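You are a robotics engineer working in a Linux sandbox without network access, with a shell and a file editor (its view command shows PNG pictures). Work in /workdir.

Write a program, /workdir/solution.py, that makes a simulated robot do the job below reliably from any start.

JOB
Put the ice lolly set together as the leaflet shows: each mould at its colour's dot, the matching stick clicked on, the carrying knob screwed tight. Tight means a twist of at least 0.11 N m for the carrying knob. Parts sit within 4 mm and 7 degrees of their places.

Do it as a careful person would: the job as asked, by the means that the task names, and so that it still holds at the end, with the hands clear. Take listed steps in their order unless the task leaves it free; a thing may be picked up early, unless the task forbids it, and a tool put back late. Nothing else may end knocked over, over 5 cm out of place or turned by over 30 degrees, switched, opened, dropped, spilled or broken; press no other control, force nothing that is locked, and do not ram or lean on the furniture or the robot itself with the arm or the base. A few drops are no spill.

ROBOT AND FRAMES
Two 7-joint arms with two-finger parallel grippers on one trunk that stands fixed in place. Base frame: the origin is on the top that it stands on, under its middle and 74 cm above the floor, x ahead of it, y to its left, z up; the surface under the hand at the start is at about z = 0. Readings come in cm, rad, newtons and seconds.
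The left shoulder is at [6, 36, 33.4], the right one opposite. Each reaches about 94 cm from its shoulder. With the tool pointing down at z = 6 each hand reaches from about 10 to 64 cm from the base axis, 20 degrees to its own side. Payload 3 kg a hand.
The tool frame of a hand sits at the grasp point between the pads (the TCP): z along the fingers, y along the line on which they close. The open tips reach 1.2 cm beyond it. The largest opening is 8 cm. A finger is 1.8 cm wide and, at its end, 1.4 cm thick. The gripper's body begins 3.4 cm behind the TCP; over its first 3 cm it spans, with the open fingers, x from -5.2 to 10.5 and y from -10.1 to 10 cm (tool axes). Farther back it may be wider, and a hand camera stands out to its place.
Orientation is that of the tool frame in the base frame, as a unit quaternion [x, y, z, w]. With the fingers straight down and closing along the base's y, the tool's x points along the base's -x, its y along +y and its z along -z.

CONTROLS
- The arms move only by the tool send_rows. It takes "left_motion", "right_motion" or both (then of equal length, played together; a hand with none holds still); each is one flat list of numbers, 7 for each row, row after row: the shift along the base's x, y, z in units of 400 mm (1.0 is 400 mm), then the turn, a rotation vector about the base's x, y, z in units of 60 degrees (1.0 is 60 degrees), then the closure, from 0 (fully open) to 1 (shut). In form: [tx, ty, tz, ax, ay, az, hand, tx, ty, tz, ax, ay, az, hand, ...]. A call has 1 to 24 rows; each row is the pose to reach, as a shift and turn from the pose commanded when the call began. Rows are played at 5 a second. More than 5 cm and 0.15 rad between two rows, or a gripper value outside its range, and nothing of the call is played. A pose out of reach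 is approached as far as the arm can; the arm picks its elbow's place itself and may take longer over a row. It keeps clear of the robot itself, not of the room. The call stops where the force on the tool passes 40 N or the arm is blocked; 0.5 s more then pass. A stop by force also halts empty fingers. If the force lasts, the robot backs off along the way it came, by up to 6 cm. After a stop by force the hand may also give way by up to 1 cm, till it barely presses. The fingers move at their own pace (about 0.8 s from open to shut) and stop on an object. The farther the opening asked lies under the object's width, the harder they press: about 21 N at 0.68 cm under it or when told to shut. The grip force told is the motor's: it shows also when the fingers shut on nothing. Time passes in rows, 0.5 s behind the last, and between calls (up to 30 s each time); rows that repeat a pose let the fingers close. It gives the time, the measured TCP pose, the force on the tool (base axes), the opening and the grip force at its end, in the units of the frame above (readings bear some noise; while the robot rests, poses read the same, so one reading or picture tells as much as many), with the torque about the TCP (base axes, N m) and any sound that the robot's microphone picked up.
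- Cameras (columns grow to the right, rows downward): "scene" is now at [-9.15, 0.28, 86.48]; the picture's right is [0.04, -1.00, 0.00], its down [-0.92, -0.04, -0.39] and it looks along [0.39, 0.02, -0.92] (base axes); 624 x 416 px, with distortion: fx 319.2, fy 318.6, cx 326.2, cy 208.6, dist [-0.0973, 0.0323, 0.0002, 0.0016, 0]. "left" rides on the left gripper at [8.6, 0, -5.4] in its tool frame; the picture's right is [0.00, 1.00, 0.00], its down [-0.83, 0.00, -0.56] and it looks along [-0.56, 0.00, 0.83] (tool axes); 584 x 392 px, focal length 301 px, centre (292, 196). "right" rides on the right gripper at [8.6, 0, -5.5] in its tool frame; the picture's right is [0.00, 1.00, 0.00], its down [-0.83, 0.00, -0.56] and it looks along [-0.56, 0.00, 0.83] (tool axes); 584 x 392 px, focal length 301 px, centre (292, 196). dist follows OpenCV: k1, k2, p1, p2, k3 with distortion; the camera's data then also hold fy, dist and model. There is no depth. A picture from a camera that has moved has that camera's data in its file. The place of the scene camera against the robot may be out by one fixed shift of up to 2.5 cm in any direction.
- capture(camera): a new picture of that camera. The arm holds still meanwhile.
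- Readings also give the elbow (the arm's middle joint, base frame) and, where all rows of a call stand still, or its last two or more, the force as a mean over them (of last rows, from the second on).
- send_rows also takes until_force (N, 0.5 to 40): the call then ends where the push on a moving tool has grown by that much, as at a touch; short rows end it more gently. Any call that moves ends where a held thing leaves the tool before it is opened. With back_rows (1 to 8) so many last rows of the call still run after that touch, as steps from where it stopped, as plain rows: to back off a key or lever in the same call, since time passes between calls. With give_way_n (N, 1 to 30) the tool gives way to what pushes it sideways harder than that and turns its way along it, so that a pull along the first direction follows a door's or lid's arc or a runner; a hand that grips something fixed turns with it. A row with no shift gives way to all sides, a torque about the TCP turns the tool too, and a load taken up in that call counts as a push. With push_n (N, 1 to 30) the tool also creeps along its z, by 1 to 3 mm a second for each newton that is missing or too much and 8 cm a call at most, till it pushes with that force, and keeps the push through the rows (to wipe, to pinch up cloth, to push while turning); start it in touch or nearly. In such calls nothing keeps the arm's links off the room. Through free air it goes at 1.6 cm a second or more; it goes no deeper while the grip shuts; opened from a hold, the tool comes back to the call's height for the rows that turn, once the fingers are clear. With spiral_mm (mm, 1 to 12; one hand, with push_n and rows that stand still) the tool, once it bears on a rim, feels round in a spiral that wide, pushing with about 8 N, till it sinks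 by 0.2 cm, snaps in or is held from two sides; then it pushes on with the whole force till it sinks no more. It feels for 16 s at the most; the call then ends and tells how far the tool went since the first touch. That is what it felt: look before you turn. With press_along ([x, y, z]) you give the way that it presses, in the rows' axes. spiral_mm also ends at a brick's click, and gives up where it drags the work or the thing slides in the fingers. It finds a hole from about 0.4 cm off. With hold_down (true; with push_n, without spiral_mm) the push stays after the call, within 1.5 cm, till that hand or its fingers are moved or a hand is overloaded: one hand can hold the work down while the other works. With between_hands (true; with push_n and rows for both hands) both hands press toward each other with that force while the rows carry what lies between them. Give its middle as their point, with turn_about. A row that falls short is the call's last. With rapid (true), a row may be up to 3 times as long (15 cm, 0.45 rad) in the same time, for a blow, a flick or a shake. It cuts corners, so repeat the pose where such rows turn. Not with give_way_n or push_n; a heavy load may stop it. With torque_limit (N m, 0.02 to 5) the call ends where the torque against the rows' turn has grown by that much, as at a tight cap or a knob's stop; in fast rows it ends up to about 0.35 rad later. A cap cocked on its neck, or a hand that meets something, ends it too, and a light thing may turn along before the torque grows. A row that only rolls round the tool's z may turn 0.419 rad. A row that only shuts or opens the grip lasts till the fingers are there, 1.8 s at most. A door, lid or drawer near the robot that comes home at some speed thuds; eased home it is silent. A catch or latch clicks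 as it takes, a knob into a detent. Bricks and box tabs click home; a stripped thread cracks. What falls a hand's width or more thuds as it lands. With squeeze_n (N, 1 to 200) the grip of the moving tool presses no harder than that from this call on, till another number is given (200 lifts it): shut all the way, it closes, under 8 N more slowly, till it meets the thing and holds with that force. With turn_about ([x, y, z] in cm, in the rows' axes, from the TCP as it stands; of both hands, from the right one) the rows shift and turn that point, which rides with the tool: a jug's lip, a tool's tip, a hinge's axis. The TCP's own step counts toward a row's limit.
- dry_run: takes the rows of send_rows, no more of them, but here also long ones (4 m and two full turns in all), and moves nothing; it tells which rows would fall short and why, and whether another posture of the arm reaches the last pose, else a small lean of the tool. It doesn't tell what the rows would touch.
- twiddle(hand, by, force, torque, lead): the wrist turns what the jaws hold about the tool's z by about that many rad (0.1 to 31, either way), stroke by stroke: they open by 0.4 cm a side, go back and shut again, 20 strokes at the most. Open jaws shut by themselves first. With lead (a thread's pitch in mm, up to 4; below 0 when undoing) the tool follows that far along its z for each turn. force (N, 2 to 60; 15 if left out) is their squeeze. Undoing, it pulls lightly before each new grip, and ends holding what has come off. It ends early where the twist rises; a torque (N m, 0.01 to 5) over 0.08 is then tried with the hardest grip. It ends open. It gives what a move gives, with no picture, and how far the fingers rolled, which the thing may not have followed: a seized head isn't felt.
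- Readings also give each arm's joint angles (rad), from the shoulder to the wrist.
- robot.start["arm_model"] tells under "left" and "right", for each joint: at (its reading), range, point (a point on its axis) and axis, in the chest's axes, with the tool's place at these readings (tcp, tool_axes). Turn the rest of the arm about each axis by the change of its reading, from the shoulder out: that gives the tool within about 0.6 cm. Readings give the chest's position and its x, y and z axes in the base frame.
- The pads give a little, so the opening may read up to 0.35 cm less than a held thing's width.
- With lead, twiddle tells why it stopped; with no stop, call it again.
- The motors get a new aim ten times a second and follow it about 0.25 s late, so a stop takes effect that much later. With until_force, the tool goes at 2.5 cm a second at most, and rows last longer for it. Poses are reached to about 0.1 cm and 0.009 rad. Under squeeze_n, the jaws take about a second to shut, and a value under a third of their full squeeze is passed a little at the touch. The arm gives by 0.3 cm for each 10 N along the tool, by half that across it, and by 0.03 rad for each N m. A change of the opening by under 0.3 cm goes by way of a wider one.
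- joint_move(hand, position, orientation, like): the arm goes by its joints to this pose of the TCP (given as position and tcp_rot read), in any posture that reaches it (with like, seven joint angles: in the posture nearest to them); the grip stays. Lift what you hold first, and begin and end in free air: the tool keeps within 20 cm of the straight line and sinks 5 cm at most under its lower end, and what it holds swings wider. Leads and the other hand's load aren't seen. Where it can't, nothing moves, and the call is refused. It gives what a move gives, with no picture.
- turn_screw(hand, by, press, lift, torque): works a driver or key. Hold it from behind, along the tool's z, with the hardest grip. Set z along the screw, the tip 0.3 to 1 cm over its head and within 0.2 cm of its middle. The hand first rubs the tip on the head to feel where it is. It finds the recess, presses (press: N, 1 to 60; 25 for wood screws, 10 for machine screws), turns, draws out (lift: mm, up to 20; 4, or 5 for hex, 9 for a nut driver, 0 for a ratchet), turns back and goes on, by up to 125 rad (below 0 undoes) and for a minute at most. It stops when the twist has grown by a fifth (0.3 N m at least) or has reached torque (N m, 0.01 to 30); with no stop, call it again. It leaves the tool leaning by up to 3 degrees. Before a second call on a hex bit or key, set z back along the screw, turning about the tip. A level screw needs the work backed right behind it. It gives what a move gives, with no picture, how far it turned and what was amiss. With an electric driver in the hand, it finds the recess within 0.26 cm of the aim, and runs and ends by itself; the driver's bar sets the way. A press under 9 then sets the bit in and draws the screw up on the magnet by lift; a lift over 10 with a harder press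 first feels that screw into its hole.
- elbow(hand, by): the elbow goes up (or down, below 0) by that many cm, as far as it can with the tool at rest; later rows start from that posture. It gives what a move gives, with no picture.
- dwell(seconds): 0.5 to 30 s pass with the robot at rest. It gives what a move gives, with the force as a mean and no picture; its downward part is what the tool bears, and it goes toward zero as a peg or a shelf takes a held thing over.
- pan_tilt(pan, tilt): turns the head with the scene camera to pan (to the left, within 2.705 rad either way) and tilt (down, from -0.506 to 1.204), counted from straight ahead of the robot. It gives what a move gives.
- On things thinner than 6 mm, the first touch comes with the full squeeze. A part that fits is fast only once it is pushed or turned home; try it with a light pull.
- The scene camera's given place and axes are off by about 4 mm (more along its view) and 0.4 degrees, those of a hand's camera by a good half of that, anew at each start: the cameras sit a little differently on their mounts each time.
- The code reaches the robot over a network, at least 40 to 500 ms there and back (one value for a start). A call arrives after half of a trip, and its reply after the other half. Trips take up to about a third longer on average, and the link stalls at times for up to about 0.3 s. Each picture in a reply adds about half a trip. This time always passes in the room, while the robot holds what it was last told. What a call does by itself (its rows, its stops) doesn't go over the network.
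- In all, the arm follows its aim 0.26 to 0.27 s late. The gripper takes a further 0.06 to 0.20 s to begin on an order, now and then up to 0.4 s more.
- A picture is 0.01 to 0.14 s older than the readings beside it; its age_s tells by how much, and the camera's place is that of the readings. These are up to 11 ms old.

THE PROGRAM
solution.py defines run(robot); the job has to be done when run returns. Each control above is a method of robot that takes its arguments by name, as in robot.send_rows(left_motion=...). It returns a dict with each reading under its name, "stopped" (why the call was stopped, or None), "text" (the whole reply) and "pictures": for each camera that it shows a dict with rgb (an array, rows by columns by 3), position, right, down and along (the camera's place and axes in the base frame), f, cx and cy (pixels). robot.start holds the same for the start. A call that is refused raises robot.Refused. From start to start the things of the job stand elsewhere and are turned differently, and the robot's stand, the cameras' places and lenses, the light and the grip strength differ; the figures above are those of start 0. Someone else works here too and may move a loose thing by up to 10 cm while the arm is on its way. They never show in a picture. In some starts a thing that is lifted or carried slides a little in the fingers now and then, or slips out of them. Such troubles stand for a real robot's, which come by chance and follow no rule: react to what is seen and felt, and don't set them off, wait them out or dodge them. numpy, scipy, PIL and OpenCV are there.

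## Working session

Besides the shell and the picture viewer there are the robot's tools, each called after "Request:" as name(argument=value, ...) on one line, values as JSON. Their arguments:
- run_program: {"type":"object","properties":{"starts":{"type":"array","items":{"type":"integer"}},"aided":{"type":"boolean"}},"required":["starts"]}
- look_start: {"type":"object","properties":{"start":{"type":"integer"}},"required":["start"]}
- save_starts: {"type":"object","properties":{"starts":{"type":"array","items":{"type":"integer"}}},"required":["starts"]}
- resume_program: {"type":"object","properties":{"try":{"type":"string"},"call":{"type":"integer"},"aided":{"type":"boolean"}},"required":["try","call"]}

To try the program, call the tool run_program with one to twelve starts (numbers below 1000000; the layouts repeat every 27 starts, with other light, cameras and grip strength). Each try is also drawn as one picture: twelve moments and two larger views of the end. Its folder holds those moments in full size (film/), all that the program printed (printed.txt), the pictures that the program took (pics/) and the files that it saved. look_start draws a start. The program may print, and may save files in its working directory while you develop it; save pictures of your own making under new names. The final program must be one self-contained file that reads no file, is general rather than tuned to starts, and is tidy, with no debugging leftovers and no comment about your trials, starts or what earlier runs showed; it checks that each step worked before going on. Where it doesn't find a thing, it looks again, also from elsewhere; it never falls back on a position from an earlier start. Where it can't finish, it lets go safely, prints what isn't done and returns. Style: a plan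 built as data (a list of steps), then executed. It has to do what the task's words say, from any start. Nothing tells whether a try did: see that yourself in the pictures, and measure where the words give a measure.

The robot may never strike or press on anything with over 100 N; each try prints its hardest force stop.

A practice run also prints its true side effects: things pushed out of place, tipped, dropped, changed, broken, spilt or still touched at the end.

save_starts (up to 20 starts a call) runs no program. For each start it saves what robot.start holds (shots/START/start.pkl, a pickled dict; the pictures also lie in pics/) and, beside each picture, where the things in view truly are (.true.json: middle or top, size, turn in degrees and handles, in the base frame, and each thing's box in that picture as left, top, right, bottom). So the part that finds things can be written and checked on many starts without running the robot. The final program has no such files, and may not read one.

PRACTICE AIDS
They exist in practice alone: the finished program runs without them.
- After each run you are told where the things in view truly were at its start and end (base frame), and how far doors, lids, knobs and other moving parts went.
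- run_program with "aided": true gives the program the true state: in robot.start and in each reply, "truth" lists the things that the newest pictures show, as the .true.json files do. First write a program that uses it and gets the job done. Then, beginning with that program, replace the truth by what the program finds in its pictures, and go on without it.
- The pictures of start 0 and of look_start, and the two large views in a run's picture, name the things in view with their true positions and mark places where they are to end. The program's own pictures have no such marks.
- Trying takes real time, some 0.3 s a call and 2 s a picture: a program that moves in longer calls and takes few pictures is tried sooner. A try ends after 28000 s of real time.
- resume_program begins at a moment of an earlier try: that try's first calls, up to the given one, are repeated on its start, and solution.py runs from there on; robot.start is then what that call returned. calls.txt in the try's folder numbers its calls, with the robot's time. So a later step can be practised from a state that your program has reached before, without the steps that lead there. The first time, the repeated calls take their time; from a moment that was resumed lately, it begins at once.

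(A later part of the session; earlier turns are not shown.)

View /workdir/view/a.png

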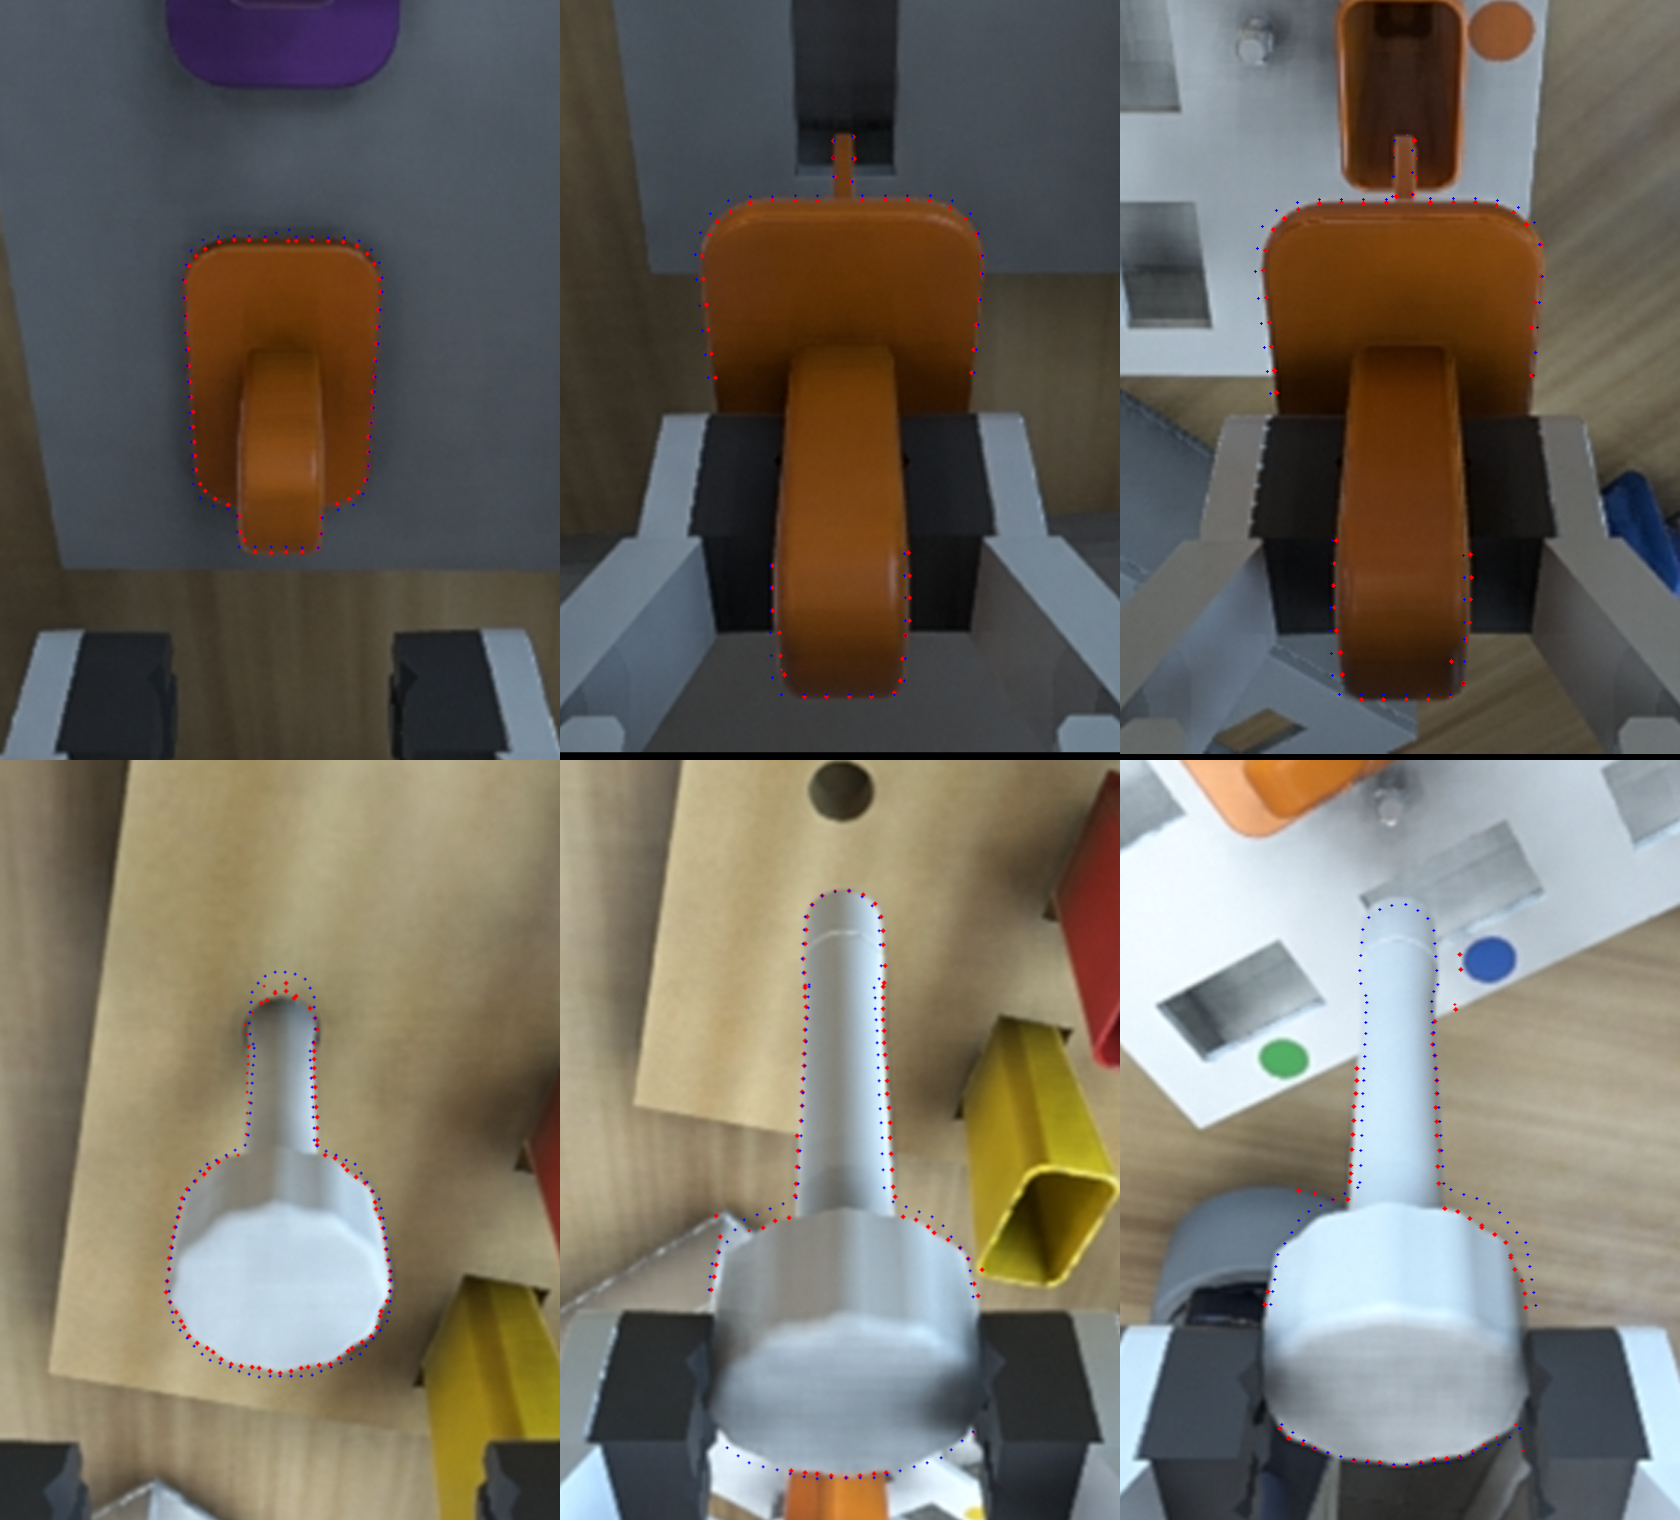

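```bash
cd /workdir; wc -l src/*.py; cat src/00_head.py src/10_geometry.py src/20_arm.py src/30_space.py
```

```text
   12 src/00_head.py
  170 src/10_geometry.py
  138 src/20_arm.py
  128 src/30_space.py
  102 src/40_things.py
  251 src/45_vision.py
  261 src/50_finding.py
   70 src/55_scene.py
  146 src/60_robot.py
  215 src/65_planning.py
  190 src/70_looking.py
  160 src/80_handling.py
   32 src/90_plan.py
 1875 total
"""Puts the ice lolly set together: six moulds, six sticks and the carrying knob."""

import contextlib
import functools
import itertools
from collections import namedtuple

import cv2
import numpy as np
from scipy import ndimage
from scipy.sparse.csgraph import dijkstra
from scipy.spatial.transform import Rotation
# ----------------------------------------------------------------------------
# Poses and solids.  Lengths are in cm; a pose is a 4 x 4 matrix, and most
# functions take whole stacks of them.
# ----------------------------------------------------------------------------

EX, EY, EZ = np.eye(3)


def unit(v):
    v = np.asarray(v, float)
    return v / np.maximum(np.linalg.norm(v, axis=-1, keepdims=True), 1e-9)


def length(v):
    return np.linalg.norm(v, axis=-1)


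def pose(rotation=np.eye(3), position=(0, 0, 0)):
    shape = np.broadcast_shapes(np.shape(rotation)[:-2], np.shape(position)[:-1])
    T = np.zeros(shape + (4, 4))
    T[..., :3, :3], T[..., :3, 3], T[..., 3, 3] = rotation, position, 1
    return T


def shift(*position):
    return pose(position=position if len(position) == 3 else position[0])


def turn(axis, angle):
    """The turn about coordinate axis 0, 1 or 2."""
    i, j = (axis + 1) % 3, (axis + 2) % 3
    T = np.zeros(np.shape(angle) + (4, 4))
    T[..., axis, axis] = T[..., 3, 3] = 1
    T[..., i, i] = T[..., j, j] = np.cos(angle)
    T[..., j, i] = np.sin(angle)
    T[..., i, j] = -T[..., j, i]
    return T


def flat_pose(x, y, yaw, z=0.0):
    return shift(np.stack(np.broadcast_arrays(x, y, z), -1)) @ turn(2, yaw)


def inverse(T):
    back = np.swapaxes(T[..., :3, :3], -1, -2)
    return pose(back, -(back @ T[..., :3, 3:])[..., 0])


def apply(T, points):
    """Points (n, 3) moved by poses (..., 4, 4) give (..., n, 3)."""
    return np.asarray(points, float) @ np.swapaxes(T[..., :3, :3], -1, -2) + T[..., None, :3, 3]


def rotation_of(vector):
    vector = np.asarray(vector, float)
    return Rotation.from_rotvec(vector.reshape(-1, 3)).as_matrix().reshape(vector.shape + (3,))


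def difference(A, B):
    """Shift and rotation vector, in the outer frame, that lead from A to B."""
    R = B[..., :3, :3] @ np.swapaxes(A[..., :3, :3], -1, -2)
    spin = Rotation.from_matrix(R.reshape(-1, 3, 3)).as_rotvec().reshape(R.shape[:-1])
    return np.concatenate([B[..., :3, 3] - A[..., :3, 3], spin], -1)


def nudged(T, step):
    """The opposite of difference: T shifted and turned about its own origin."""
    step = np.asarray(step, float)
    return pose(rotation_of(step[..., 3:]) @ T[..., :3, :3], T[..., :3, 3] + step[..., :3])


def apart(A, B):
    """Distance and angle between two poses."""
    step = difference(A, B)
    return length(step[..., :3]), length(step[..., 3:])


def frame_along(z, x_hint):
    z = unit(z)
    y = unit(np.cross(z, np.asarray(x_hint) + [1e-4, 2e-4, 3e-4]))
    return pose(np.stack([np.cross(y, z), y, z], -1))


def sphere_points(count):
    k = np.arange(count) + 0.5
    z, angle = 1 - 2 * k / count, k * np.pi * (3 - 5 ** 0.5)
    return np.stack([np.sqrt(1 - z * z) * np.cos(angle), np.sqrt(1 - z * z) * np.sin(angle), z], -1)


CORNERS = np.array(list(itertools.product((-1, 1), repeat=3)), float)


class Boxes:
    """A set of boxes: poses (..., n, 4, 4) and half sizes (n, 3)."""

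    def __init__(self, T=np.zeros((0, 4, 4)), half=np.zeros((0, 3))):
        self.T, self.half = T, half

    @staticmethod
    def spanning(*spans):
        """From (x0, x1, y0, y1, z0, z1) for each box."""
        spans = np.array(spans, float).reshape(-1, 3, 2)
        return Boxes(shift(spans.mean(-1)), np.abs(spans[..., 1] - spans[..., 0]) / 2)

    def __len__(self):
        return len(self.half)

    def __add__(self, other):
        return Boxes(np.concatenate([self.T, other.T]), np.concatenate([self.half, other.half]))

    def __getitem__(self, which):
        return Boxes(self.T[which], self.half[which])

    def at(self, T):
        return Boxes(T[..., None, :, :] @ self.T, self.half)

    def grown(self, by):
        return Boxes(self.T, self.half + by)

    def corners(self):
        return apply(self.T, CORNERS * self.half[:, None])

    def local(self, points):
        """Points (..., 3) in the frame of every box: (..., n, 3)."""
        back = inverse(self.T)
        flat = points.reshape(-1, 3) @ back[:, :3, :3].reshape(-1, 3).T + back[:, :3, 3].ravel()
        return flat.reshape(points.shape[:-1] + (len(self), 3))

    def distances(self, points):
        """Signed distance of points (..., 3) to every box: (..., n)."""
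        d = np.abs(self.local(points)) - self.half
        deepest = np.maximum(np.maximum(d[..., 0], d[..., 1]), d[..., 2])
        np.maximum(d, 0, out=d)
        return np.sqrt(np.einsum("...i,...i", d, d)) + np.minimum(deepest, 0)

    def near(self, point, reach):
        return self[self.distances(np.asarray(point, float)) < reach]

    def hides(self, eye, points):
        """Whether a box lies on the line of sight to each point."""
        start = self.local(eye)
        ray = self.local(points) - start + 1e-9
        a, b = (-self.half - start) / ray, (self.half - start) / ray
        enter, leave = np.minimum(a, b).max(-1), np.maximum(a, b).min(-1)
        return ((enter < leave) & (enter < 1) & (leave > 0)).any(-1)

    def gap(self, moving, enough=3.0):
        """Lower bound of the distance to each of a stack of box sets; below 0 they overlap."""
        if not len(self) or not len(moving):
            return np.full(moving.T.shape[:-3], 99.0)
        gaps = self.distances(moving.T[..., :3, 3]) - length(moving.half)[:, None]
        close = np.nonzero(gaps < enough)
        M = inverse(self.T)[close[-1]] @ moving.T[close[:-1]]
        a, b = self.half[close[-1]], moving.half[close[-2]]
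        R, t = M[:, :3, :3], M[:, :3, 3]
        size = np.abs(R)
        best = np.maximum(np.abs(t) - a - np.einsum("nij,nj->ni", size, b),
                          np.abs(np.einsum("nij,ni->nj", R, t)) - b - np.einsum("nij,ni->nj", size, a))
        one, two = [1, 2, 0], [2, 0, 1]
        across = (np.abs(t[:, two, None] * R[:, one] - t[:, one, None] * R[:, two])
                  - a[:, one, None] * size[:, two] - a[:, two, None] * size[:, one]
                  - b[:, None, one] * size[:, :, two] - b[:, None, two] * size[:, :, one])
        sine = np.sqrt(np.maximum(1 - R * R, 1e-9))
        across = np.where(sine > 0.05, across / sine, -99)
        gaps[close] = np.maximum(np.maximum(best.max(-1), across.max((-1, -2))), gaps[close])
        return gaps.min((-1, -2))


def joined(sets):
    return sum(sets, Boxes())
# ----------------------------------------------------------------------------
# The arms: kinematics and shape.
# ----------------------------------------------------------------------------

HANDS = ("left", "right")
WIDEST = 8.0

# From each joint to the next, with the arm stretched upward; the last ends at the TCP.
LINKS = np.array([[0, 0, 0], [0, 0, 0], [0, 0, 0], [8.25, 0, 31.6], [-8.25, 0, 38.4],
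                  [0, 0, 0], [-8.8, 0, 20.7]])

# Balls that fill the right arm (link, x, y, z, radius); the left is its mirror image.
ARM_BALLS = np.array([
    [0, 0, 0, -29, 6.8], [0, 0, 0, -23, 6.4], [0, 0, 0, -17, 6.0], [0, 0, -1.5, -11, 6.0],
    [0, 0, -5, -5.5, 5.8], [0, 0, -7.3, 0, 5.9], [0, 0, 0, 0, 6.0], [0, 0, 7.3, 0, 5.9],
    [1, 0, 5, 5.5, 5.8], [1, 0, 1.5, 11, 6.0], [1, 0, 0, 17, 6.0],
    [2, 0, 0, 22, 5.9], [2, 3, -2.5, 26.5, 5.7],
    [3, 0, -5.8, 0, 5.6], [3, 0, 0, 0, 5.6], [3, 0, 5.8, 0, 5.6], [3, -5, 2.5, 5, 5.6],
    [3, -8.25, 0, 10, 5.8], [4, 0, 0, -23, 5.6],
    [4, 0, 4.5, -18.5, 4.6], [4, 0, 7.5, -14, 3.8], [4, 0, 8.5, -10, 3.9], [4, 0, 8.8, -5.5, 4.2],
    [4, 0, 8.2, 0, 5.1], [4, 0, 3, 0, 5.0], [5, 0, 0, 0, 4.8], [5, -4.5, 0, 0, 4.7],
    [5, -8.8, 0, -5, 4.5], [5, -8.8, 0, 0, 4.6], [5, -8.8, 0, 4, 4.6]])
BALL_LINK = ARM_BALLS[:, 0].astype(int)
BALL_RADIUS = ARM_BALLS[:, 4]
ROOT_BALLS, INNER_BALLS = slice(0, 10), slice(0, 23)
MOVING_BALLS, FAR_BALLS = slice(4, None), slice(22, None)

GRIPPER_BODY = Boxes.spanning(
    (-2.05, 2.05, -10.2, 10.2, -11.6, -3.4), (-5.2, -2, -1.6, 1.6, -7.9, -4.1),
    (7.4, 11.2, -1.4, 1.4, -8.2, -4.5), (2, 8, -0.7, 0.7, -9.9, -6.8),
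    (-3.2, 3.2, -2.6, 2.6, -11, -9.2), (-4.4, 4.4, -2.4, 2.4, -16, -10.8),
    (-3.5, 3.5, -3.8, 3.8, -16, -10.8), (-2.2, 2.2, -9.2, 9.2, -15, -11.2))
SHUT_GRIPPER = GRIPPER_BODY + Boxes.spanning(*[
    (-width, width, side * inner, side * outer, low, high) for side in (-1, 1)
    for width, inner, outer, low, high in ((0.9, 0, 1.45, -0.9, 1.2), (1.0, 0.8, 2.1, -2.0, -0.9),
                                           (1.05, 0.8, 2.7, -3.4, -2.0))])
FINGER_SIDES = np.outer([0] * len(GRIPPER_BODY) + [-1] * 3 + [1] * 3, EY)


def gripper(opening):
    return Boxes(shift(np.multiply.outer(opening, FINGER_SIDES / 2)) @ SHUT_GRIPPER.T, SHUT_GRIPPER.half)


def backed(tool, by):
    """The tool drawn back along its fingers."""
    return tool @ shift(0, 0, -by)


def raised(T, by):
    return shift(0, 0, by) @ T


class Arm:
    """Geometry of one arm.  Joint values are as the robot reads them."""

    def __init__(self, model, chest):
        self.shoulder = np.array(model["point"][0]) + chest
        self.mirror = np.sign(model["axis"][0][2])
        self.signs = np.where(np.arange(7) % 2, 1, self.mirror)
        self.low, self.high = np.array(model["range"]).T
        self.ball_places = ARM_BALLS[:, 1:4] * [1, self.mirror, 1]
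        self.foot = Boxes.spanning((-15.5, 3, -9.8, 9.8, 0, 2), (-15.5, 0, -7.5, 7.5, 0, 12),
                                   (0, 7.3, -5.5, 5.5, 0, 3)).at(shift(self.shoulder * [1, 1, 0]))

    def frames(self, q):
        angles = np.asarray(q) * self.signs
        T, frames = shift(self.shoulder), []
        for i in range(7):
            step = turn(1 if i % 2 else 2, angles[..., i])
            step[..., :3, 3] = LINKS[i]
            T = T @ step
            frames.append(T)
        return np.stack(frames, -3)

    def tool(self, q):
        return self.frames(q)[..., 6, :, :]

    def balls(self, frames):
        F = frames[..., BALL_LINK, :3, :]
        return np.einsum("...ij,...j->...i", F[..., :3], self.ball_places) + F[..., 3]

    def slack(self, q):
        """How far the joints are from their ends, and the elbow from folding or stretching."""
        ends = np.minimum(q - self.low, self.high - q).min(-1)
        folded = self.high[3] - q[..., 3] - 0.1 * np.sin(q[..., 4]) ** 2
        return np.minimum(ends, np.minimum(folded, q[..., 3] - 0.62))

    def postures(self, tools, margin=0.1):
        """Joint values that reach each pose, one for every few degrees of the last joint.

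        Returns the postures and the number of the pose that each belongs to.
        """
        rolls = np.arange(self.low[6] + margin, self.high[6] - margin, 0.11) * self.mirror
        index, q7 = (a.ravel() for a in np.meshgrid(np.arange(len(tools)), rolls, indexing="ij"))
        R6 = tools[index, :3, :3] @ turn(2, -q7)[:, :3, :3]
        wrist = tools[index, :3, 3] - R6 @ LINKS[6] - self.shoulder
        upper, fore = length(LINKS[3]), length(LINKS[4])
        cosine = (length(wrist) ** 2 - upper ** 2 - fore ** 2) / (2 * upper * fore)
        q4 = np.arccos(np.clip(cosine, -1, 1)) + np.arccos(LINKS[3] @ LINKS[4] / (upper * fore))
        in_forearm = turn(1, -q4)[:, :3, :3] @ LINKS[3] + LINKS[4]
        in_hand = np.einsum("nji,nj->ni", R6, wrist)
        ratio = in_forearm[:, 2] / np.hypot(in_hand[:, 0], in_hand[:, 2])
        keep = (cosine < 1) & (q4 < self.high[3]) & (np.abs(ratio) < 1)
        index, q7, q4, R6, in_forearm, in_hand, ratio = (
            a[keep] for a in (index, q7, q4, R6, in_forearm, in_hand, ratio))
        found = []
        for bend in (1, -1):
            q6 = bend * np.arccos(ratio) - np.arctan2(in_hand[:, 0], in_hand[:, 2])
            ahead = np.cos(q6) * in_hand[:, 0] + np.sin(q6) * in_hand[:, 2]
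            q5 = np.arctan2(0, in_forearm[:, 0]) - np.arctan2(in_hand[:, 1], ahead)
            R3 = R6 @ (turn(1, -q6) @ turn(2, -q5) @ turn(1, -q4))[:, :3, :3]
            for s in (1, -1):
                found.append(np.stack([np.arctan2(s * R3[:, 1, 2], s * R3[:, 0, 2]),
                                       s * np.arccos(np.clip(R3[:, 2, 2], -1, 1)),
                                       np.arctan2(s * R3[:, 2, 1], -s * R3[:, 2, 0]),
                                       q4, q5, q6, q7], -1))
        q = (np.concatenate(found) * self.signs - self.low) % (2 * np.pi) + self.low
        keep = (self.slack(q) > margin) & (np.abs(q[:, [0, 2]]).max(-1) < 2.2)
        return q[keep], np.tile(index, 4)[keep]

    def follow(self, q, goal, rounds=5):
        """The postures nearest to q that reach the goals, and whether they do."""
        q = np.array(q, float)
        weight = np.array([1, 1, 1, 30, 30, 30.0])
        for _ in range(rounds):
            F = self.frames(q)
            axes = np.where((np.arange(7) % 2)[:, None], F[..., :3, 1], F[..., :3, 2]) * self.signs[:, None]
            J = np.concatenate([np.cross(axes, F[..., 6:, :3, 3] - F[..., :3, 3]), axes], -1) * weight
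            error = difference(F[..., 6, :, :], goal) * weight
            step = (J @ np.linalg.solve(np.swapaxes(J, -1, -2) @ J + 0.5 * np.eye(6), error[..., None]))[..., 0]
            q += step * np.minimum(1, 0.5 / (np.abs(step).max(-1, keepdims=True) + 1e-9))
        distance, angle = apart(self.tool(q), goal)
        return q, (distance < 0.1) & (angle < 0.01)

    def awkwardness(self, q):
        """Low for an upright elbow, a plain wrist and joints far from their ends."""
        return (0.25 * q[..., 2] ** 2 + 0.06 * q[..., 4] ** 2
                + 6 * np.maximum(0.25 - self.slack(q), 0) + 0.5 * np.maximum(0.2 - np.abs(q[..., 5]), 0))
# ----------------------------------------------------------------------------
# Finding a way.
# ----------------------------------------------------------------------------

TRAVEL_MARGIN = 2.0
ELBOW_PLAY = 1.0


class Space:
    """What one arm, with the boxes that its tool carries, has to keep clear of."""

    def __init__(self, arm, carried, solids, balls=np.zeros((0, 3))):
        self.arm, self.carried, self.solids, self.balls = arm, carried, solids, balls

    def clearance(self, q):
        """The least distance for each posture; distances to the arm itself count double."""
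        frames = self.arm.frames(q)
        tool, balls = frames[:, 6], self.arm.balls(frames)
        moving, radius = balls[:, MOVING_BALLS], BALL_RADIUS[MOVING_BALLS, None]
        own = [self.arm.foot.gap(self.carried.at(tool)),
               length(balls[:, FAR_BALLS, None] - balls[:, None, ROOT_BALLS])
               - BALL_RADIUS[FAR_BALLS, None] - BALL_RADIUS[ROOT_BALLS],
               self.carried.distances(apply(inverse(tool), balls[:, INNER_BALLS]))
               - BALL_RADIUS[INNER_BALLS, None]]
        gaps = [self.solids.distances(moving) - radius - ELBOW_PLAY,
                self.solids.gap(self.carried.at(tool))] + [2 * gap for gap in own]
        if len(self.balls):
            others = BALL_RADIUS[:len(self.balls)]
            gaps += [length(moving[:, :, None] - self.balls) - radius - others - ELBOW_PLAY,
                     self.carried.distances(apply(inverse(tool), self.balls)) - others[:, None]]
        return np.min([gap.reshape(len(q), -1).min(1) for gap in gaps], 0)

    def between(self, a, b):
        """Postures on the straight way from a to b, about 2 cm apart."""
        tools = self.arm.frames(np.linspace(a, b, 5))
        distance, angle = apart(tools[:-1], tools[1:])
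        return np.linspace(a, b, 3 + int((distance + 11 * angle).sum(0).max() / 2))

    def retreats(self, q):
        """Postures like q with the tool lifted or drawn back."""
        tool = self.arm.tool(q)
        goals = [raised(backed(tool, back), up) for up, back in ((0, 5), (6, 0), (0, 12), (14, 0), (26, 0))]
        return self.arm.follow(np.tile(q, (len(goals), 1)), np.array(goals), rounds=4)[0]

    def route(self, start, goal, dice, barred=()):
        """Postures to go through, each on a straight way from the one before, or None."""
        ends = np.array([start, goal])
        at_ends, end_tools = self.clearance(ends), self.arm.tool(ends)

        def free(q, growth):
            distance, angle = apart(self.arm.tool(q)[:, None], end_tools)
            needed = (at_ends - 0.15 + growth * (distance + 5 * angle)).min(1)
            near_barred = [np.abs(q - other).max(1) < 0.12 for other in barred if np.abs(other - ends).max(1).min() > 0.12]
            return ((self.clearance(q) > np.minimum(needed, TRAVEL_MARGIN))
                    & (self.arm.slack(q) > min(0.05, self.arm.slack(ends).min() - 0.02))
                    & ~np.any(near_barred, 0))

        if free(self.between(start, goal), 0.2).all():
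            return [goal]
        ups = np.concatenate([self.retreats(q) for q in (start, goal, ends.mean(0))])
        for count, spread, growth in ((0, 0, 0.2), (60, 0.3, 0.1), (200, 0.6, 0.05), (300, 1.0, 0.0)):
            a, b = (ups[dice.integers(len(ups), size=count)] for _ in range(2))
            nodes = np.concatenate([ups, a + (b - a) * dice.random((count, 1))
                                    + spread * dice.normal(size=(count, 7))])
            nodes = np.concatenate([ends, nodes[free(nodes, growth)][:90]])
            way = self.shortest(nodes, lambda q: free(q, growth).all())
            if way is not None:
                return way
        return None

    def shortest(self, nodes, passes, tries=150):
        """The shortest way from the first node to the second; only promising legs are tested."""
        cost = np.abs(nodes[:, None] - nodes).max(-1) + 0.3 * length(nodes[:, None] - nodes) + 0.7
        passed = set()
        for _ in range(tries):
            before = dijkstra(cost, indices=0, return_predecessors=True)[1]
            if before[1] < 0:
                return None
            way = [1]
            while way[0]:
                way.insert(0, before[way[0]])
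            for i, j in zip(way, way[1:]):
                if (i, j) not in passed and not passes(self.between(nodes[i], nodes[j])):
                    cost[i, j] = cost[j, i] = np.inf
                    break
                passed.add((i, j))
            else:
                return list(nodes[way[1:]])
        return None

    def legs(self, a, b):
        """The straight way from a to b, cut into legs on which the tool strays little."""
        path = self.arm.tool(np.linspace(a, b, 15))[:, :3, 3]
        stray = length(path - np.linspace(path[0], path[-1], 15)).max()
        sink = min(path[0, 2], path[-1, 2]) - path[:, 2].min()
        if stray < 15 and sink < 3:
            return [b]
        return self.legs(a, (a + b) / 2) + self.legs((a + b) / 2, b)

    def reach(self, paths):
        """For each path of tool poses: the best posture to end it in, and what that costs."""
        best, costs = np.zeros((len(paths), 7)), np.full(len(paths), np.inf)
        if not len(paths):
            return best, costs
        q, index = self.arm.postures(paths[:, 0])
        order = np.lexsort((self.arm.awkwardness(q), index))
        rank = np.arange(len(order)) - np.searchsorted(index[order], index[order])
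        chosen = order[np.isin(rank, (0, 2, 5, 9, 14, 21))]
        q, index, cost = q[chosen], index[chosen], np.zeros(len(chosen))
        for step in range(paths.shape[1]):
            if len(q):
                q, reached = self.arm.follow(q, paths[index, step], rounds=4 if step else 0)
                gap = self.clearance(q)
                cost = np.maximum(cost, self.arm.awkwardness(q) + 0.5 * np.maximum(2 - gap, 0))
                good = reached & (gap > 0.3) & (self.arm.slack(q) > 0.07)
                q, index, cost = q[good], index[good], cost[good]
        order = np.argsort(-cost)
        best[index[order]], costs[index[order]] = q[order], cost[order]
        return best, costs

    def cheapest(self, q, cost):
        """The number of the cheapest posture with room around it, or None."""
        order = np.argsort(cost)[:3000]
        for first in range(0, len(order), 150):
            free = self.clearance(q[order[first:first + 150]]) > TRAVEL_MARGIN
            if free.any():
                return order[first + free.argmax()]
        return None
```

```bash
cd /workdir; cat src/40_things.py src/45_vision.py
```

```text
# ----------------------------------------------------------------------------
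# The things of the job.  Each has its z along its upright axis and its x along
# its longer side.
# ----------------------------------------------------------------------------

def rounded(width, depth, radius, z):
    """The outline of a rectangle with round corners."""
    angle = np.pi / 2 * (np.arange(4)[:, None] + np.linspace(0, 1, 4))
    corner = np.array([[1, 1], [-1, 1], [-1, -1], [1, -1]]) * [width / 2 - radius, depth / 2 - radius]
    xy = corner[:, None] + radius * np.stack([np.cos(angle), np.sin(angle)], -1)
    return np.column_stack([xy.reshape(-1, 2), np.full(16, z)])


def slab(width, depth, radius, low, high):
    return np.concatenate([rounded(width, depth, radius, z) for z in (low, high)])


def ring(radius, z, count=12):
    angle = 2 * np.pi * np.arange(count) / count
    return np.column_stack([radius * np.cos(angle), radius * np.sin(angle), np.full(count, z)])


def rod(radius, low, high):
    return np.concatenate([ring(radius, low), ring(radius, high)])


def tongue(width, thickness, root, tip):
    """A flat bar along z with a round end."""
    angle, out = np.linspace(0, np.pi, 7), np.sign(tip - root) * width / 2
    side = [(width / 2 * np.cos(a), tip - out + out * np.sin(a)) for a in angle]
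    side += [(-width / 2, root), (width / 2, root)]
    return np.array([(x, y, z) for x, z in side for y in (-thickness / 2, thickness / 2)])


class Shape:
    """Convex pieces, each given by its corners, and boxes that enclose them.

    The heights are those of its middle where it stands upright: on the table or in a holder.
    A hole is the outline of an opening that faces up.
    """

    def __init__(self, *pieces, boxes=None, heights=(), is_round=False, is_hole=False):
        self.pieces, self.heights, self.is_round, self.is_hole = pieces, heights, is_round, is_hole
        self.points = np.concatenate(pieces)
        self.boxes = boxes or Boxes.spanning(*[np.stack([p.min(0), p.max(0)], -1) for p in pieces])


COLOURS = ("red", "orange", "yellow", "green", "blue", "purple")

MOULD = Shape(np.concatenate([rounded(3.95, 1.95, 0.45, -4.0), rounded(4.6, 2.6, 0.5, 4.0)]),
              boxes=Boxes.spanning((-2.3, 2.3, -1.3, 1.3, 0, 4), (-2.12, 2.12, -1.12, 1.12, -4, 0)),
              heights=(4.0, 4.5, 6.2))
MOUTH = Shape(rounded(4.28, 2.3, 0.42, 4.0), is_hole=True)
STICK = Shape(tongue(1.2, 0.3, 0.3, -4.7), slab(3.8, 1.8, 0.3, 0.3, 0.9),
              slab(5.4, 3.2, 0.6, 0.9, 1.3), tongue(2.2, 1.2, 1.3, 4.7), heights=(4.7, 5.9, 7.6))
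KNOB = Shape(rod(0.75, -5.15, -3.55), rod(0.6, -3.55, 3.45), rod(1.6, 3.45, 5.15),
             heights=(5.15, 5.65, 7.35), is_round=True)

RACK_TOP, STUD_TOP, STAND_TOP, BLOCK_TOP = 5.14, 6.3, 6.8, 2.2
RACK = Shape(slab(22.6, 13.6, 0, 0, RACK_TOP), slab(0.7, 0.7, 0, RACK_TOP, STUD_TOP))
RACK_SLOTS = {colour: np.array([7.2 * (k % 3 - 1), 3.4 if k < 3 else -3.4, 0]) for k, colour in enumerate(COLOURS)}
RACK_DOTS = {colour: np.array([x, np.sign(y) * 5.75, RACK_TOP]) for colour, (x, y, _) in RACK_SLOTS.items()}
DOTS = {colour: Shape(ring(0.755, 0, 24) + dot) for colour, dot in RACK_DOTS.items()}

# The drying stand is a bridge: a plate on two walls.
STAND = Shape(slab(25, 17, 0, 0, STAND_TOP),
              boxes=Boxes.spanning((-12.5, 12.5, -8.5, 8.5, 6.1, STAND_TOP),
                                   (-12.5, -11.8, -8.5, 8.5, 0, 6.1), (11.8, 12.5, -8.5, 8.5, 0, 6.1)))
STAND_SLOTS = np.array([(x, y, 5.9) for x in (-7.8, 0, 7.8) for y in (-4, 4)])

# The leaflet stands like a tent; its printed side faces its -y.
LEAFLET_FOOT, LEAFLET_TOP = np.array([0, -9.65, 0]), np.array([0, 3.75, 26.5])
LEAFLET = Shape(
    np.array([edge + [x, 0, 0] for edge in (LEAFLET_FOOT, LEAFLET_TOP) for x in (-21, 21)]),
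    boxes=(Boxes.spanning((-21, 21, 0, 0.6, 0, 29.7)).at(shift(LEAFLET_FOOT) @ turn(0, -0.468))
           + Boxes.spanning((-21, 21, -4, 9.65, 0, 9), (-21, 21, 0, 8, 9, 19), (-21, 21, 3, 6, 19, 26.5))))


class Thing:
    """Something on the table.  Its pose is None while it is in a hand or its place is not known."""

    def __init__(self, name, shape, colour="white"):
        self.name, self.shape, self.colour = name, shape, colour
        self.pose = None

    def solids(self):
        return Boxes() if self.pose is None else self.shape.boxes.at(self.pose)


class Part(Thing):
    """A thing that belongs on the rack, at seat in the rack's frame."""

    def __init__(self, name, shape, colour, seat):
        super().__init__(name, shape, colour)
        self.seat, self.is_set = seat, False
        self.match, self.views, self.failed_grips = 0.0, [], []

    def forget(self):
        self.pose, self.match, self.views, self.is_set = None, 0.0, [], False

    def outlines(self):
        return [(shape, self.colour) for shape in ((MOULD, MOUTH) if self.shape is MOULD else (self.shape,))]
# ----------------------------------------------------------------------------
# Pictures, and fitting shapes to them.
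# ----------------------------------------------------------------------------

# Hue, its tolerance (degrees) and the saturation from which a colour counts.
HUES = {"red": (0, 11, 0.36), "orange": (24, 11, 0.57), "yellow": (50, 13, 0.55),
        "green": (128, 28, 0.26), "blue": (220, 18, 0.37), "purple": (266, 24, 0.22)}
WOOD_TINT = np.array([1.11, 1.0, 0.80])

PICTURE_DOWN = np.array([-0.8264, 0, -0.5631])
CAMERA_MOUNT = pose(np.stack([EY, PICTURE_DOWN, np.cross(EY, PICTURE_DOWN)], -1), (8.56, 0, -5.47))
MOUNT_SPREAD = np.array([0.13, 0.13, 0.27, 0.003, 0.003, 0.003])


def ramp(value, zero, one):
    return np.clip((value - zero) / (one - zero), 0, 1)


class Lens:
    """What has been learnt about one camera: how it sits on its mount, and its colour cast."""

    def __init__(self):
        self.offset = np.eye(4)
        self.gains = np.ones(3, np.float32)

    def balance(self, views):
        wood = np.concatenate([view.rgb[view.map("wood") > 0.5][::20] for view in views])
        if len(wood) > 100:
            self.gains = np.clip(WOOD_TINT / np.median((wood + 1) / (wood[:, 1:2] + 1), 0), 0.85, 1.15).astype(np.float32)
        for view in views:
            view.maps.clear()


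class View:
    """A picture, with the parts of the robot that may be in it.

    The picture's own data and the tool's reading both tell where the camera is; they are averaged.
    """

    def __init__(self, picture, tool, lens, robot):
        self.rgb = np.asarray(picture["rgb"], np.float32)
        self.given = pose(np.array([picture[k] for k in ("right", "down", "along")]).T, picture["position"])
        gap = difference(self.given, tool @ CAMERA_MOUNT)
        if length(gap[:3]) < 0.3:
            self.given = nudged(self.given, gap / 2)
        self.focus, self.centre = picture["f"], np.array([picture["cx"], picture["cy"]]) - 0.5
        self.lens, self.robot = lens, robot[robot.distances(self.given[:3, 3]) > 1.0]
        self.maps = {}

    def pose(self):
        return self.given @ self.lens.offset

    def eye(self):
        return self.pose()[:3, 3]

    def project(self, points):
        """Pixel of each point, and its depth."""
        camera = self.pose()
        local = (points - camera[:3, 3]) @ camera[:3, :3]
        return self.centre + self.focus * local[..., :2] / np.maximum(local[..., 2:], 0.1), local[..., 2]

    def on_plane(self, pixels, z):
        camera = self.pose()
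        rays = np.column_stack([(pixels - self.centre) / self.focus, np.ones(len(pixels))]) @ camera[:3, :3].T
        return camera[:3, 3] + rays * ((z - camera[2, 3]) / np.minimum(rays[:, 2], -1e-3))[:, None]

    def frames(self, pixels, border=3):
        return ((pixels > border) & (pixels < np.array(self.rgb.shape[1::-1]) - 1 - border)).all(-1)

    def shows(self, points, solids=Boxes()):
        pixels, depth = self.project(points)
        shown = self.frames(pixels) & (depth > 1)
        shown[shown] = ~(self.robot + solids).hides(self.eye(), points[shown])
        return shown

    def unmasked(self):
        """1 where the robot is not in the picture."""
        if "unmasked" not in self.maps:
            mask = np.ones(self.rgb.shape[:2], np.float32)
            for pixels, depth in zip(*self.project(self.robot.corners())):
                if (depth > 1.5).sum() > 3:
                    cv2.fillConvexPoly(mask, cv2.convexHull(pixels[depth > 1.5].astype(np.int32)), 0)
            self.maps["unmasked"] = mask
        return self.maps["unmasked"]

    def covered(self, solids):
        """1 where something stands before the table's top."""
        rows, columns = np.mgrid[2:self.rgb.shape[0]:4, 2:self.rgb.shape[1]:4]
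        hidden = solids.hides(self.eye(), self.on_plane(np.column_stack([columns.ravel(), rows.ravel()]), 0.1))
        return cv2.resize(cv2.dilate(np.float32(hidden.reshape(rows.shape)), np.ones((3, 3))), self.rgb.shape[1::-1])

    def specks(self, colour):
        """Like map, without the patches that are too large for a part."""
        if (colour, "specks") not in self.maps:
            sure = self.map(colour)
            size = int(6.5 * self.focus / max(self.eye()[2] - 9, 12) / 4) | 1
            large = cv2.morphologyEx(cv2.resize(sure, None, fx=0.25, fy=0.25, interpolation=cv2.INTER_AREA),
                                     cv2.MORPH_OPEN, cv2.getStructuringElement(cv2.MORPH_ELLIPSE, (size, size)))
            large = cv2.resize(cv2.dilate(large, np.ones((3, 3))), sure.shape[::-1])
            self.maps[colour, "specks"] = sure * ramp(large, 0.6, 0.2)
        return self.maps[colour, "specks"]

    def map(self, colour):
        """From 0 to 1 for each pixel: how surely it has that colour ("any" is any of the six)."""
        if "hsv" not in self.maps:
            self.maps["hsv"] = cv2.cvtColor(cv2.GaussianBlur(self.rgb, (0, 0), 0.5) * self.lens.gains,
                                            cv2.COLOR_RGB2HSV)
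        if colour not in self.maps:
            hue, saturation, value = cv2.split(self.maps["hsv"])
            saturation = saturation * value / (value + 3)
            warmth = saturation * np.cos(np.radians(hue - 38))
            if colour in HUES:
                middle, tolerance, least = HUES[colour]
                off = np.abs((hue - middle + 180) % 360 - 180)
                sure = ramp(off, tolerance + 4, tolerance - 3) * ramp(saturation, least - 0.08, least + 0.08)
            elif colour == "wood":
                sure = ramp(warmth, 0.13, 0.22) * ramp(saturation, 0.6, 0.5) * ramp(np.abs(hue - 39), 22, 15)
            elif colour == "paper":
                sure = ramp(saturation, 0.23, 0.13) * ramp(value, 40, 60)
            elif colour == "white":
                sure = ramp(warmth, 0.14, 0.04) * ramp(saturation, 0.36, 0.28) * ramp(value, 45, 70)
            else:
                sure = np.max([self.map(other) for other in COLOURS], 0)
            self.maps[colour] = sure.astype(np.float32)
        return self.maps[colour]


def sample(image, pixels):
    flat = np.float32(pixels).reshape(-1, 2)
    padded = np.resize(flat, (len(flat) // 512 + 1, 512, 2))
    values = cv2.remap(image, padded, None, cv2.INTER_LINEAR, borderMode=cv2.BORDER_REPLICATE)
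    return values.reshape((-1,) + image.shape[2:])[:len(flat)].reshape(pixels.shape[:-1] + image.shape[2:])


def silhouette(view, shape, T):
    """Points of a shape that lie on its outline in a picture, with the outward direction there."""
    hulls = []
    for piece in shape.pieces:
        pixels, depth = view.project(apply(T, piece))
        if depth.min() > 1:
            order = cv2.convexHull(np.float32(pixels), returnPoints=False).ravel()
            edge = pixels[np.roll(order, -1)] - pixels[order]
            hulls.append((piece[order], pixels[order], unit(edge[:, ::-1] * [1, -1]), length(edge)))
    spacing = max(2.0, sum(hull[3].sum() for hull in hulls) / 150)
    points, normals = [np.zeros((0, 3))], [np.zeros((0, 2))]
    for corners, pixels, outward, sides in hulls:
        ends = np.cumsum(sides)
        along = np.arange(spacing / 2, ends[-1], spacing)
        side = np.searchsorted(ends, along)
        share = (1 - (ends[side] - along) / sides[side])[:, None]
        at = corners[side] * (1 - share) + np.roll(corners, -1, 0)[side] * share
        beside = view.project(apply(T, at))[0] + 1.5 * outward[side]
        free = np.full(len(at), not shape.is_hole or unit(view.eye() - T[:3, 3]) @ T[:3, 2] > 0.4)
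        for _, others, their_outward, _ in hulls:
            if others is not pixels:
                free &= (beside @ their_outward.T - (others * their_outward).sum(1)).max(1) > 0.5
        points.append(at[free])
        normals.append(outward[side][free])
    return np.concatenate(points), np.concatenate(normals)


class Edges:
    """Where the outline of a shape really runs in one picture, looked for near where it should."""

    def __init__(self, view, shape, colour, T, solids, reach):
        points, normals = silhouette(view, shape, T)
        places = apply(T, points)
        pixels, depth = view.project(places)
        across = (normals @ view.pose()[:3, :2].T) * depth[:, None] / view.focus
        lifted = places + 0.3 * unit(view.eye() - places)
        shown = view.shows(lifted + 2 * across, solids) & view.shows(lifted - across, solids)
        self.view, self.points, self.normals = view, points[shown], normals[shown]
        self.pixels, self.weights, self.contrast = pixels[shown], np.zeros(0), np.zeros(0)
        if shown.any():
            scale = 2 * view.focus / np.median(depth)
            self.trace(colour, shape.is_hole, int(np.clip(reach * scale, 4, 50)), int(np.clip(0.4 * scale, 6, 24)))

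    def trace(self, colour, is_hole, half, gloss):
        """Searches half steps of half a pixel to each side.  Gloss may pale so many steps of a rim."""
        steps = np.arange(-half - gloss, half + gloss + 1) / 2
        lines = self.pixels[:, None] + steps[:, None] * self.normals[:, None]
        sure, rgb = sample(self.view.map(colour), lines), np.sqrt(sample(self.view.rgb, lines) + 8)

        def moved(values, by):
            return values[..., gloss + by:values.shape[-1] - gloss + by]

        inside = np.max([moved(sure, -by) * (1 if by < 6 else 0.8) for by in range(2, gloss + 1, 2)], 0)
        if is_hole:
            light = np.log(rgb ** 2 @ [0.3, 0.59, 0.11])
            step = np.maximum(inside, moved(sure, 3)) * ramp(moved(light, 2) - moved(light, -3), 0, 0.25)
            slope = np.maximum(moved(light, 1) - moved(light, -1), 0)
        else:
            step = np.maximum(inside - (moved(sure, 4) + moved(sure, 6)) / 2, 0)
            change = moved(rgb.transpose(2, 0, 1), 1) - moved(rgb.transpose(2, 0, 1), -1)
            slope = np.linalg.norm(change - 0.6 * change.mean(0), axis=0)
        steps = moved(steps, 0)
        fit = np.sqrt(step) * slope * np.exp(-0.5 * (steps / (0.45 * half)) ** 2)
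        rows, best = np.arange(len(fit)), fit.argmax(1)
        window = np.clip(best[:, None] + np.arange(-3, 4), 0, 2 * half)
        peak = slope[rows[:, None], window]
        peak = np.maximum(peak - 0.5 * peak.max(1, keepdims=True), 0) + 1e-9
        offset = (peak * steps[window]).sum(1) / peak.sum(1)
        self.pixels = self.pixels + offset[:, None] * self.normals
        self.weights, self.contrast = step[rows, best], step[:, half]

    def misses(self, T):
        """By how many pixels the outline misses each edge."""
        return ((self.view.project(apply(T, self.points))[0] - self.pixels) * self.normals).sum(-1)


def settle(misses, weights, spread, prior, softness):
    """One robust step for parameters that are zero now; prior is where they are expected."""
    steps = np.vstack([np.zeros(len(spread)), 1e-4 * np.eye(len(spread))])
    values = misses(steps)
    now, slopes = values[0], (values[1:] - values[0]).T / 1e-4
    step = np.zeros(len(spread))
    for _ in range(3):
        trust = 0.5 * weights / (1 + ((now + slopes @ step) / softness) ** 2) / softness ** 2
        information = slopes.T @ (trust[:, None] * slopes) + np.diag(spread ** -2.0)
        step = np.linalg.solve(information, prior / spread ** 2 - slopes.T @ (trust * now))
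    return step


ANY_POSE = np.array([3, 3, 3, 0.6, 0.6, 0.6])
UPRIGHT = np.array([3, 3, 1, 0.004, 0.004, 0.6])
ON_TABLE = np.array([3, 3, 1e-3, 1e-4, 1e-4, 0.3])


def fit(views, outlines, T, solids, spread=ANY_POSE, reaches=(1.0, 0.7, 0.5, 0.3, 0.2, 0.15), frame=np.eye(4)):
    """The pose near T at which coloured outlines match the pictures best, and those edges.

    The pose may vary by about spread, in shifts and turns along the axes of frame.
    """
    expected, axes = T, np.kron(np.eye(2), frame[:3, :3])
    edges = []
    for reach in reaches:
        edges = [Edges(view, shape, colour, T, solids, reach) for view in views for shape, colour in outlines]
        edges = [found for found in edges if len(found.points)]
        if not edges:
            break
        step = settle(lambda steps: np.hstack([found.misses(nudged(T, steps @ axes.T)) for found in edges]),
                      np.concatenate([found.weights for found in edges]), spread,
                      difference(T, expected) @ axes, max(0.6, 4 * reach))
        T = nudged(T, axes @ step)
    return T, edges


def match(edges):
    """From 0 to 1: how much of an outline is really there.  A few points alone count for little."""
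    contrast = np.concatenate([np.zeros(0)] + [found.contrast for found in edges])
    return contrast.sum() / (len(contrast) + 25)
```

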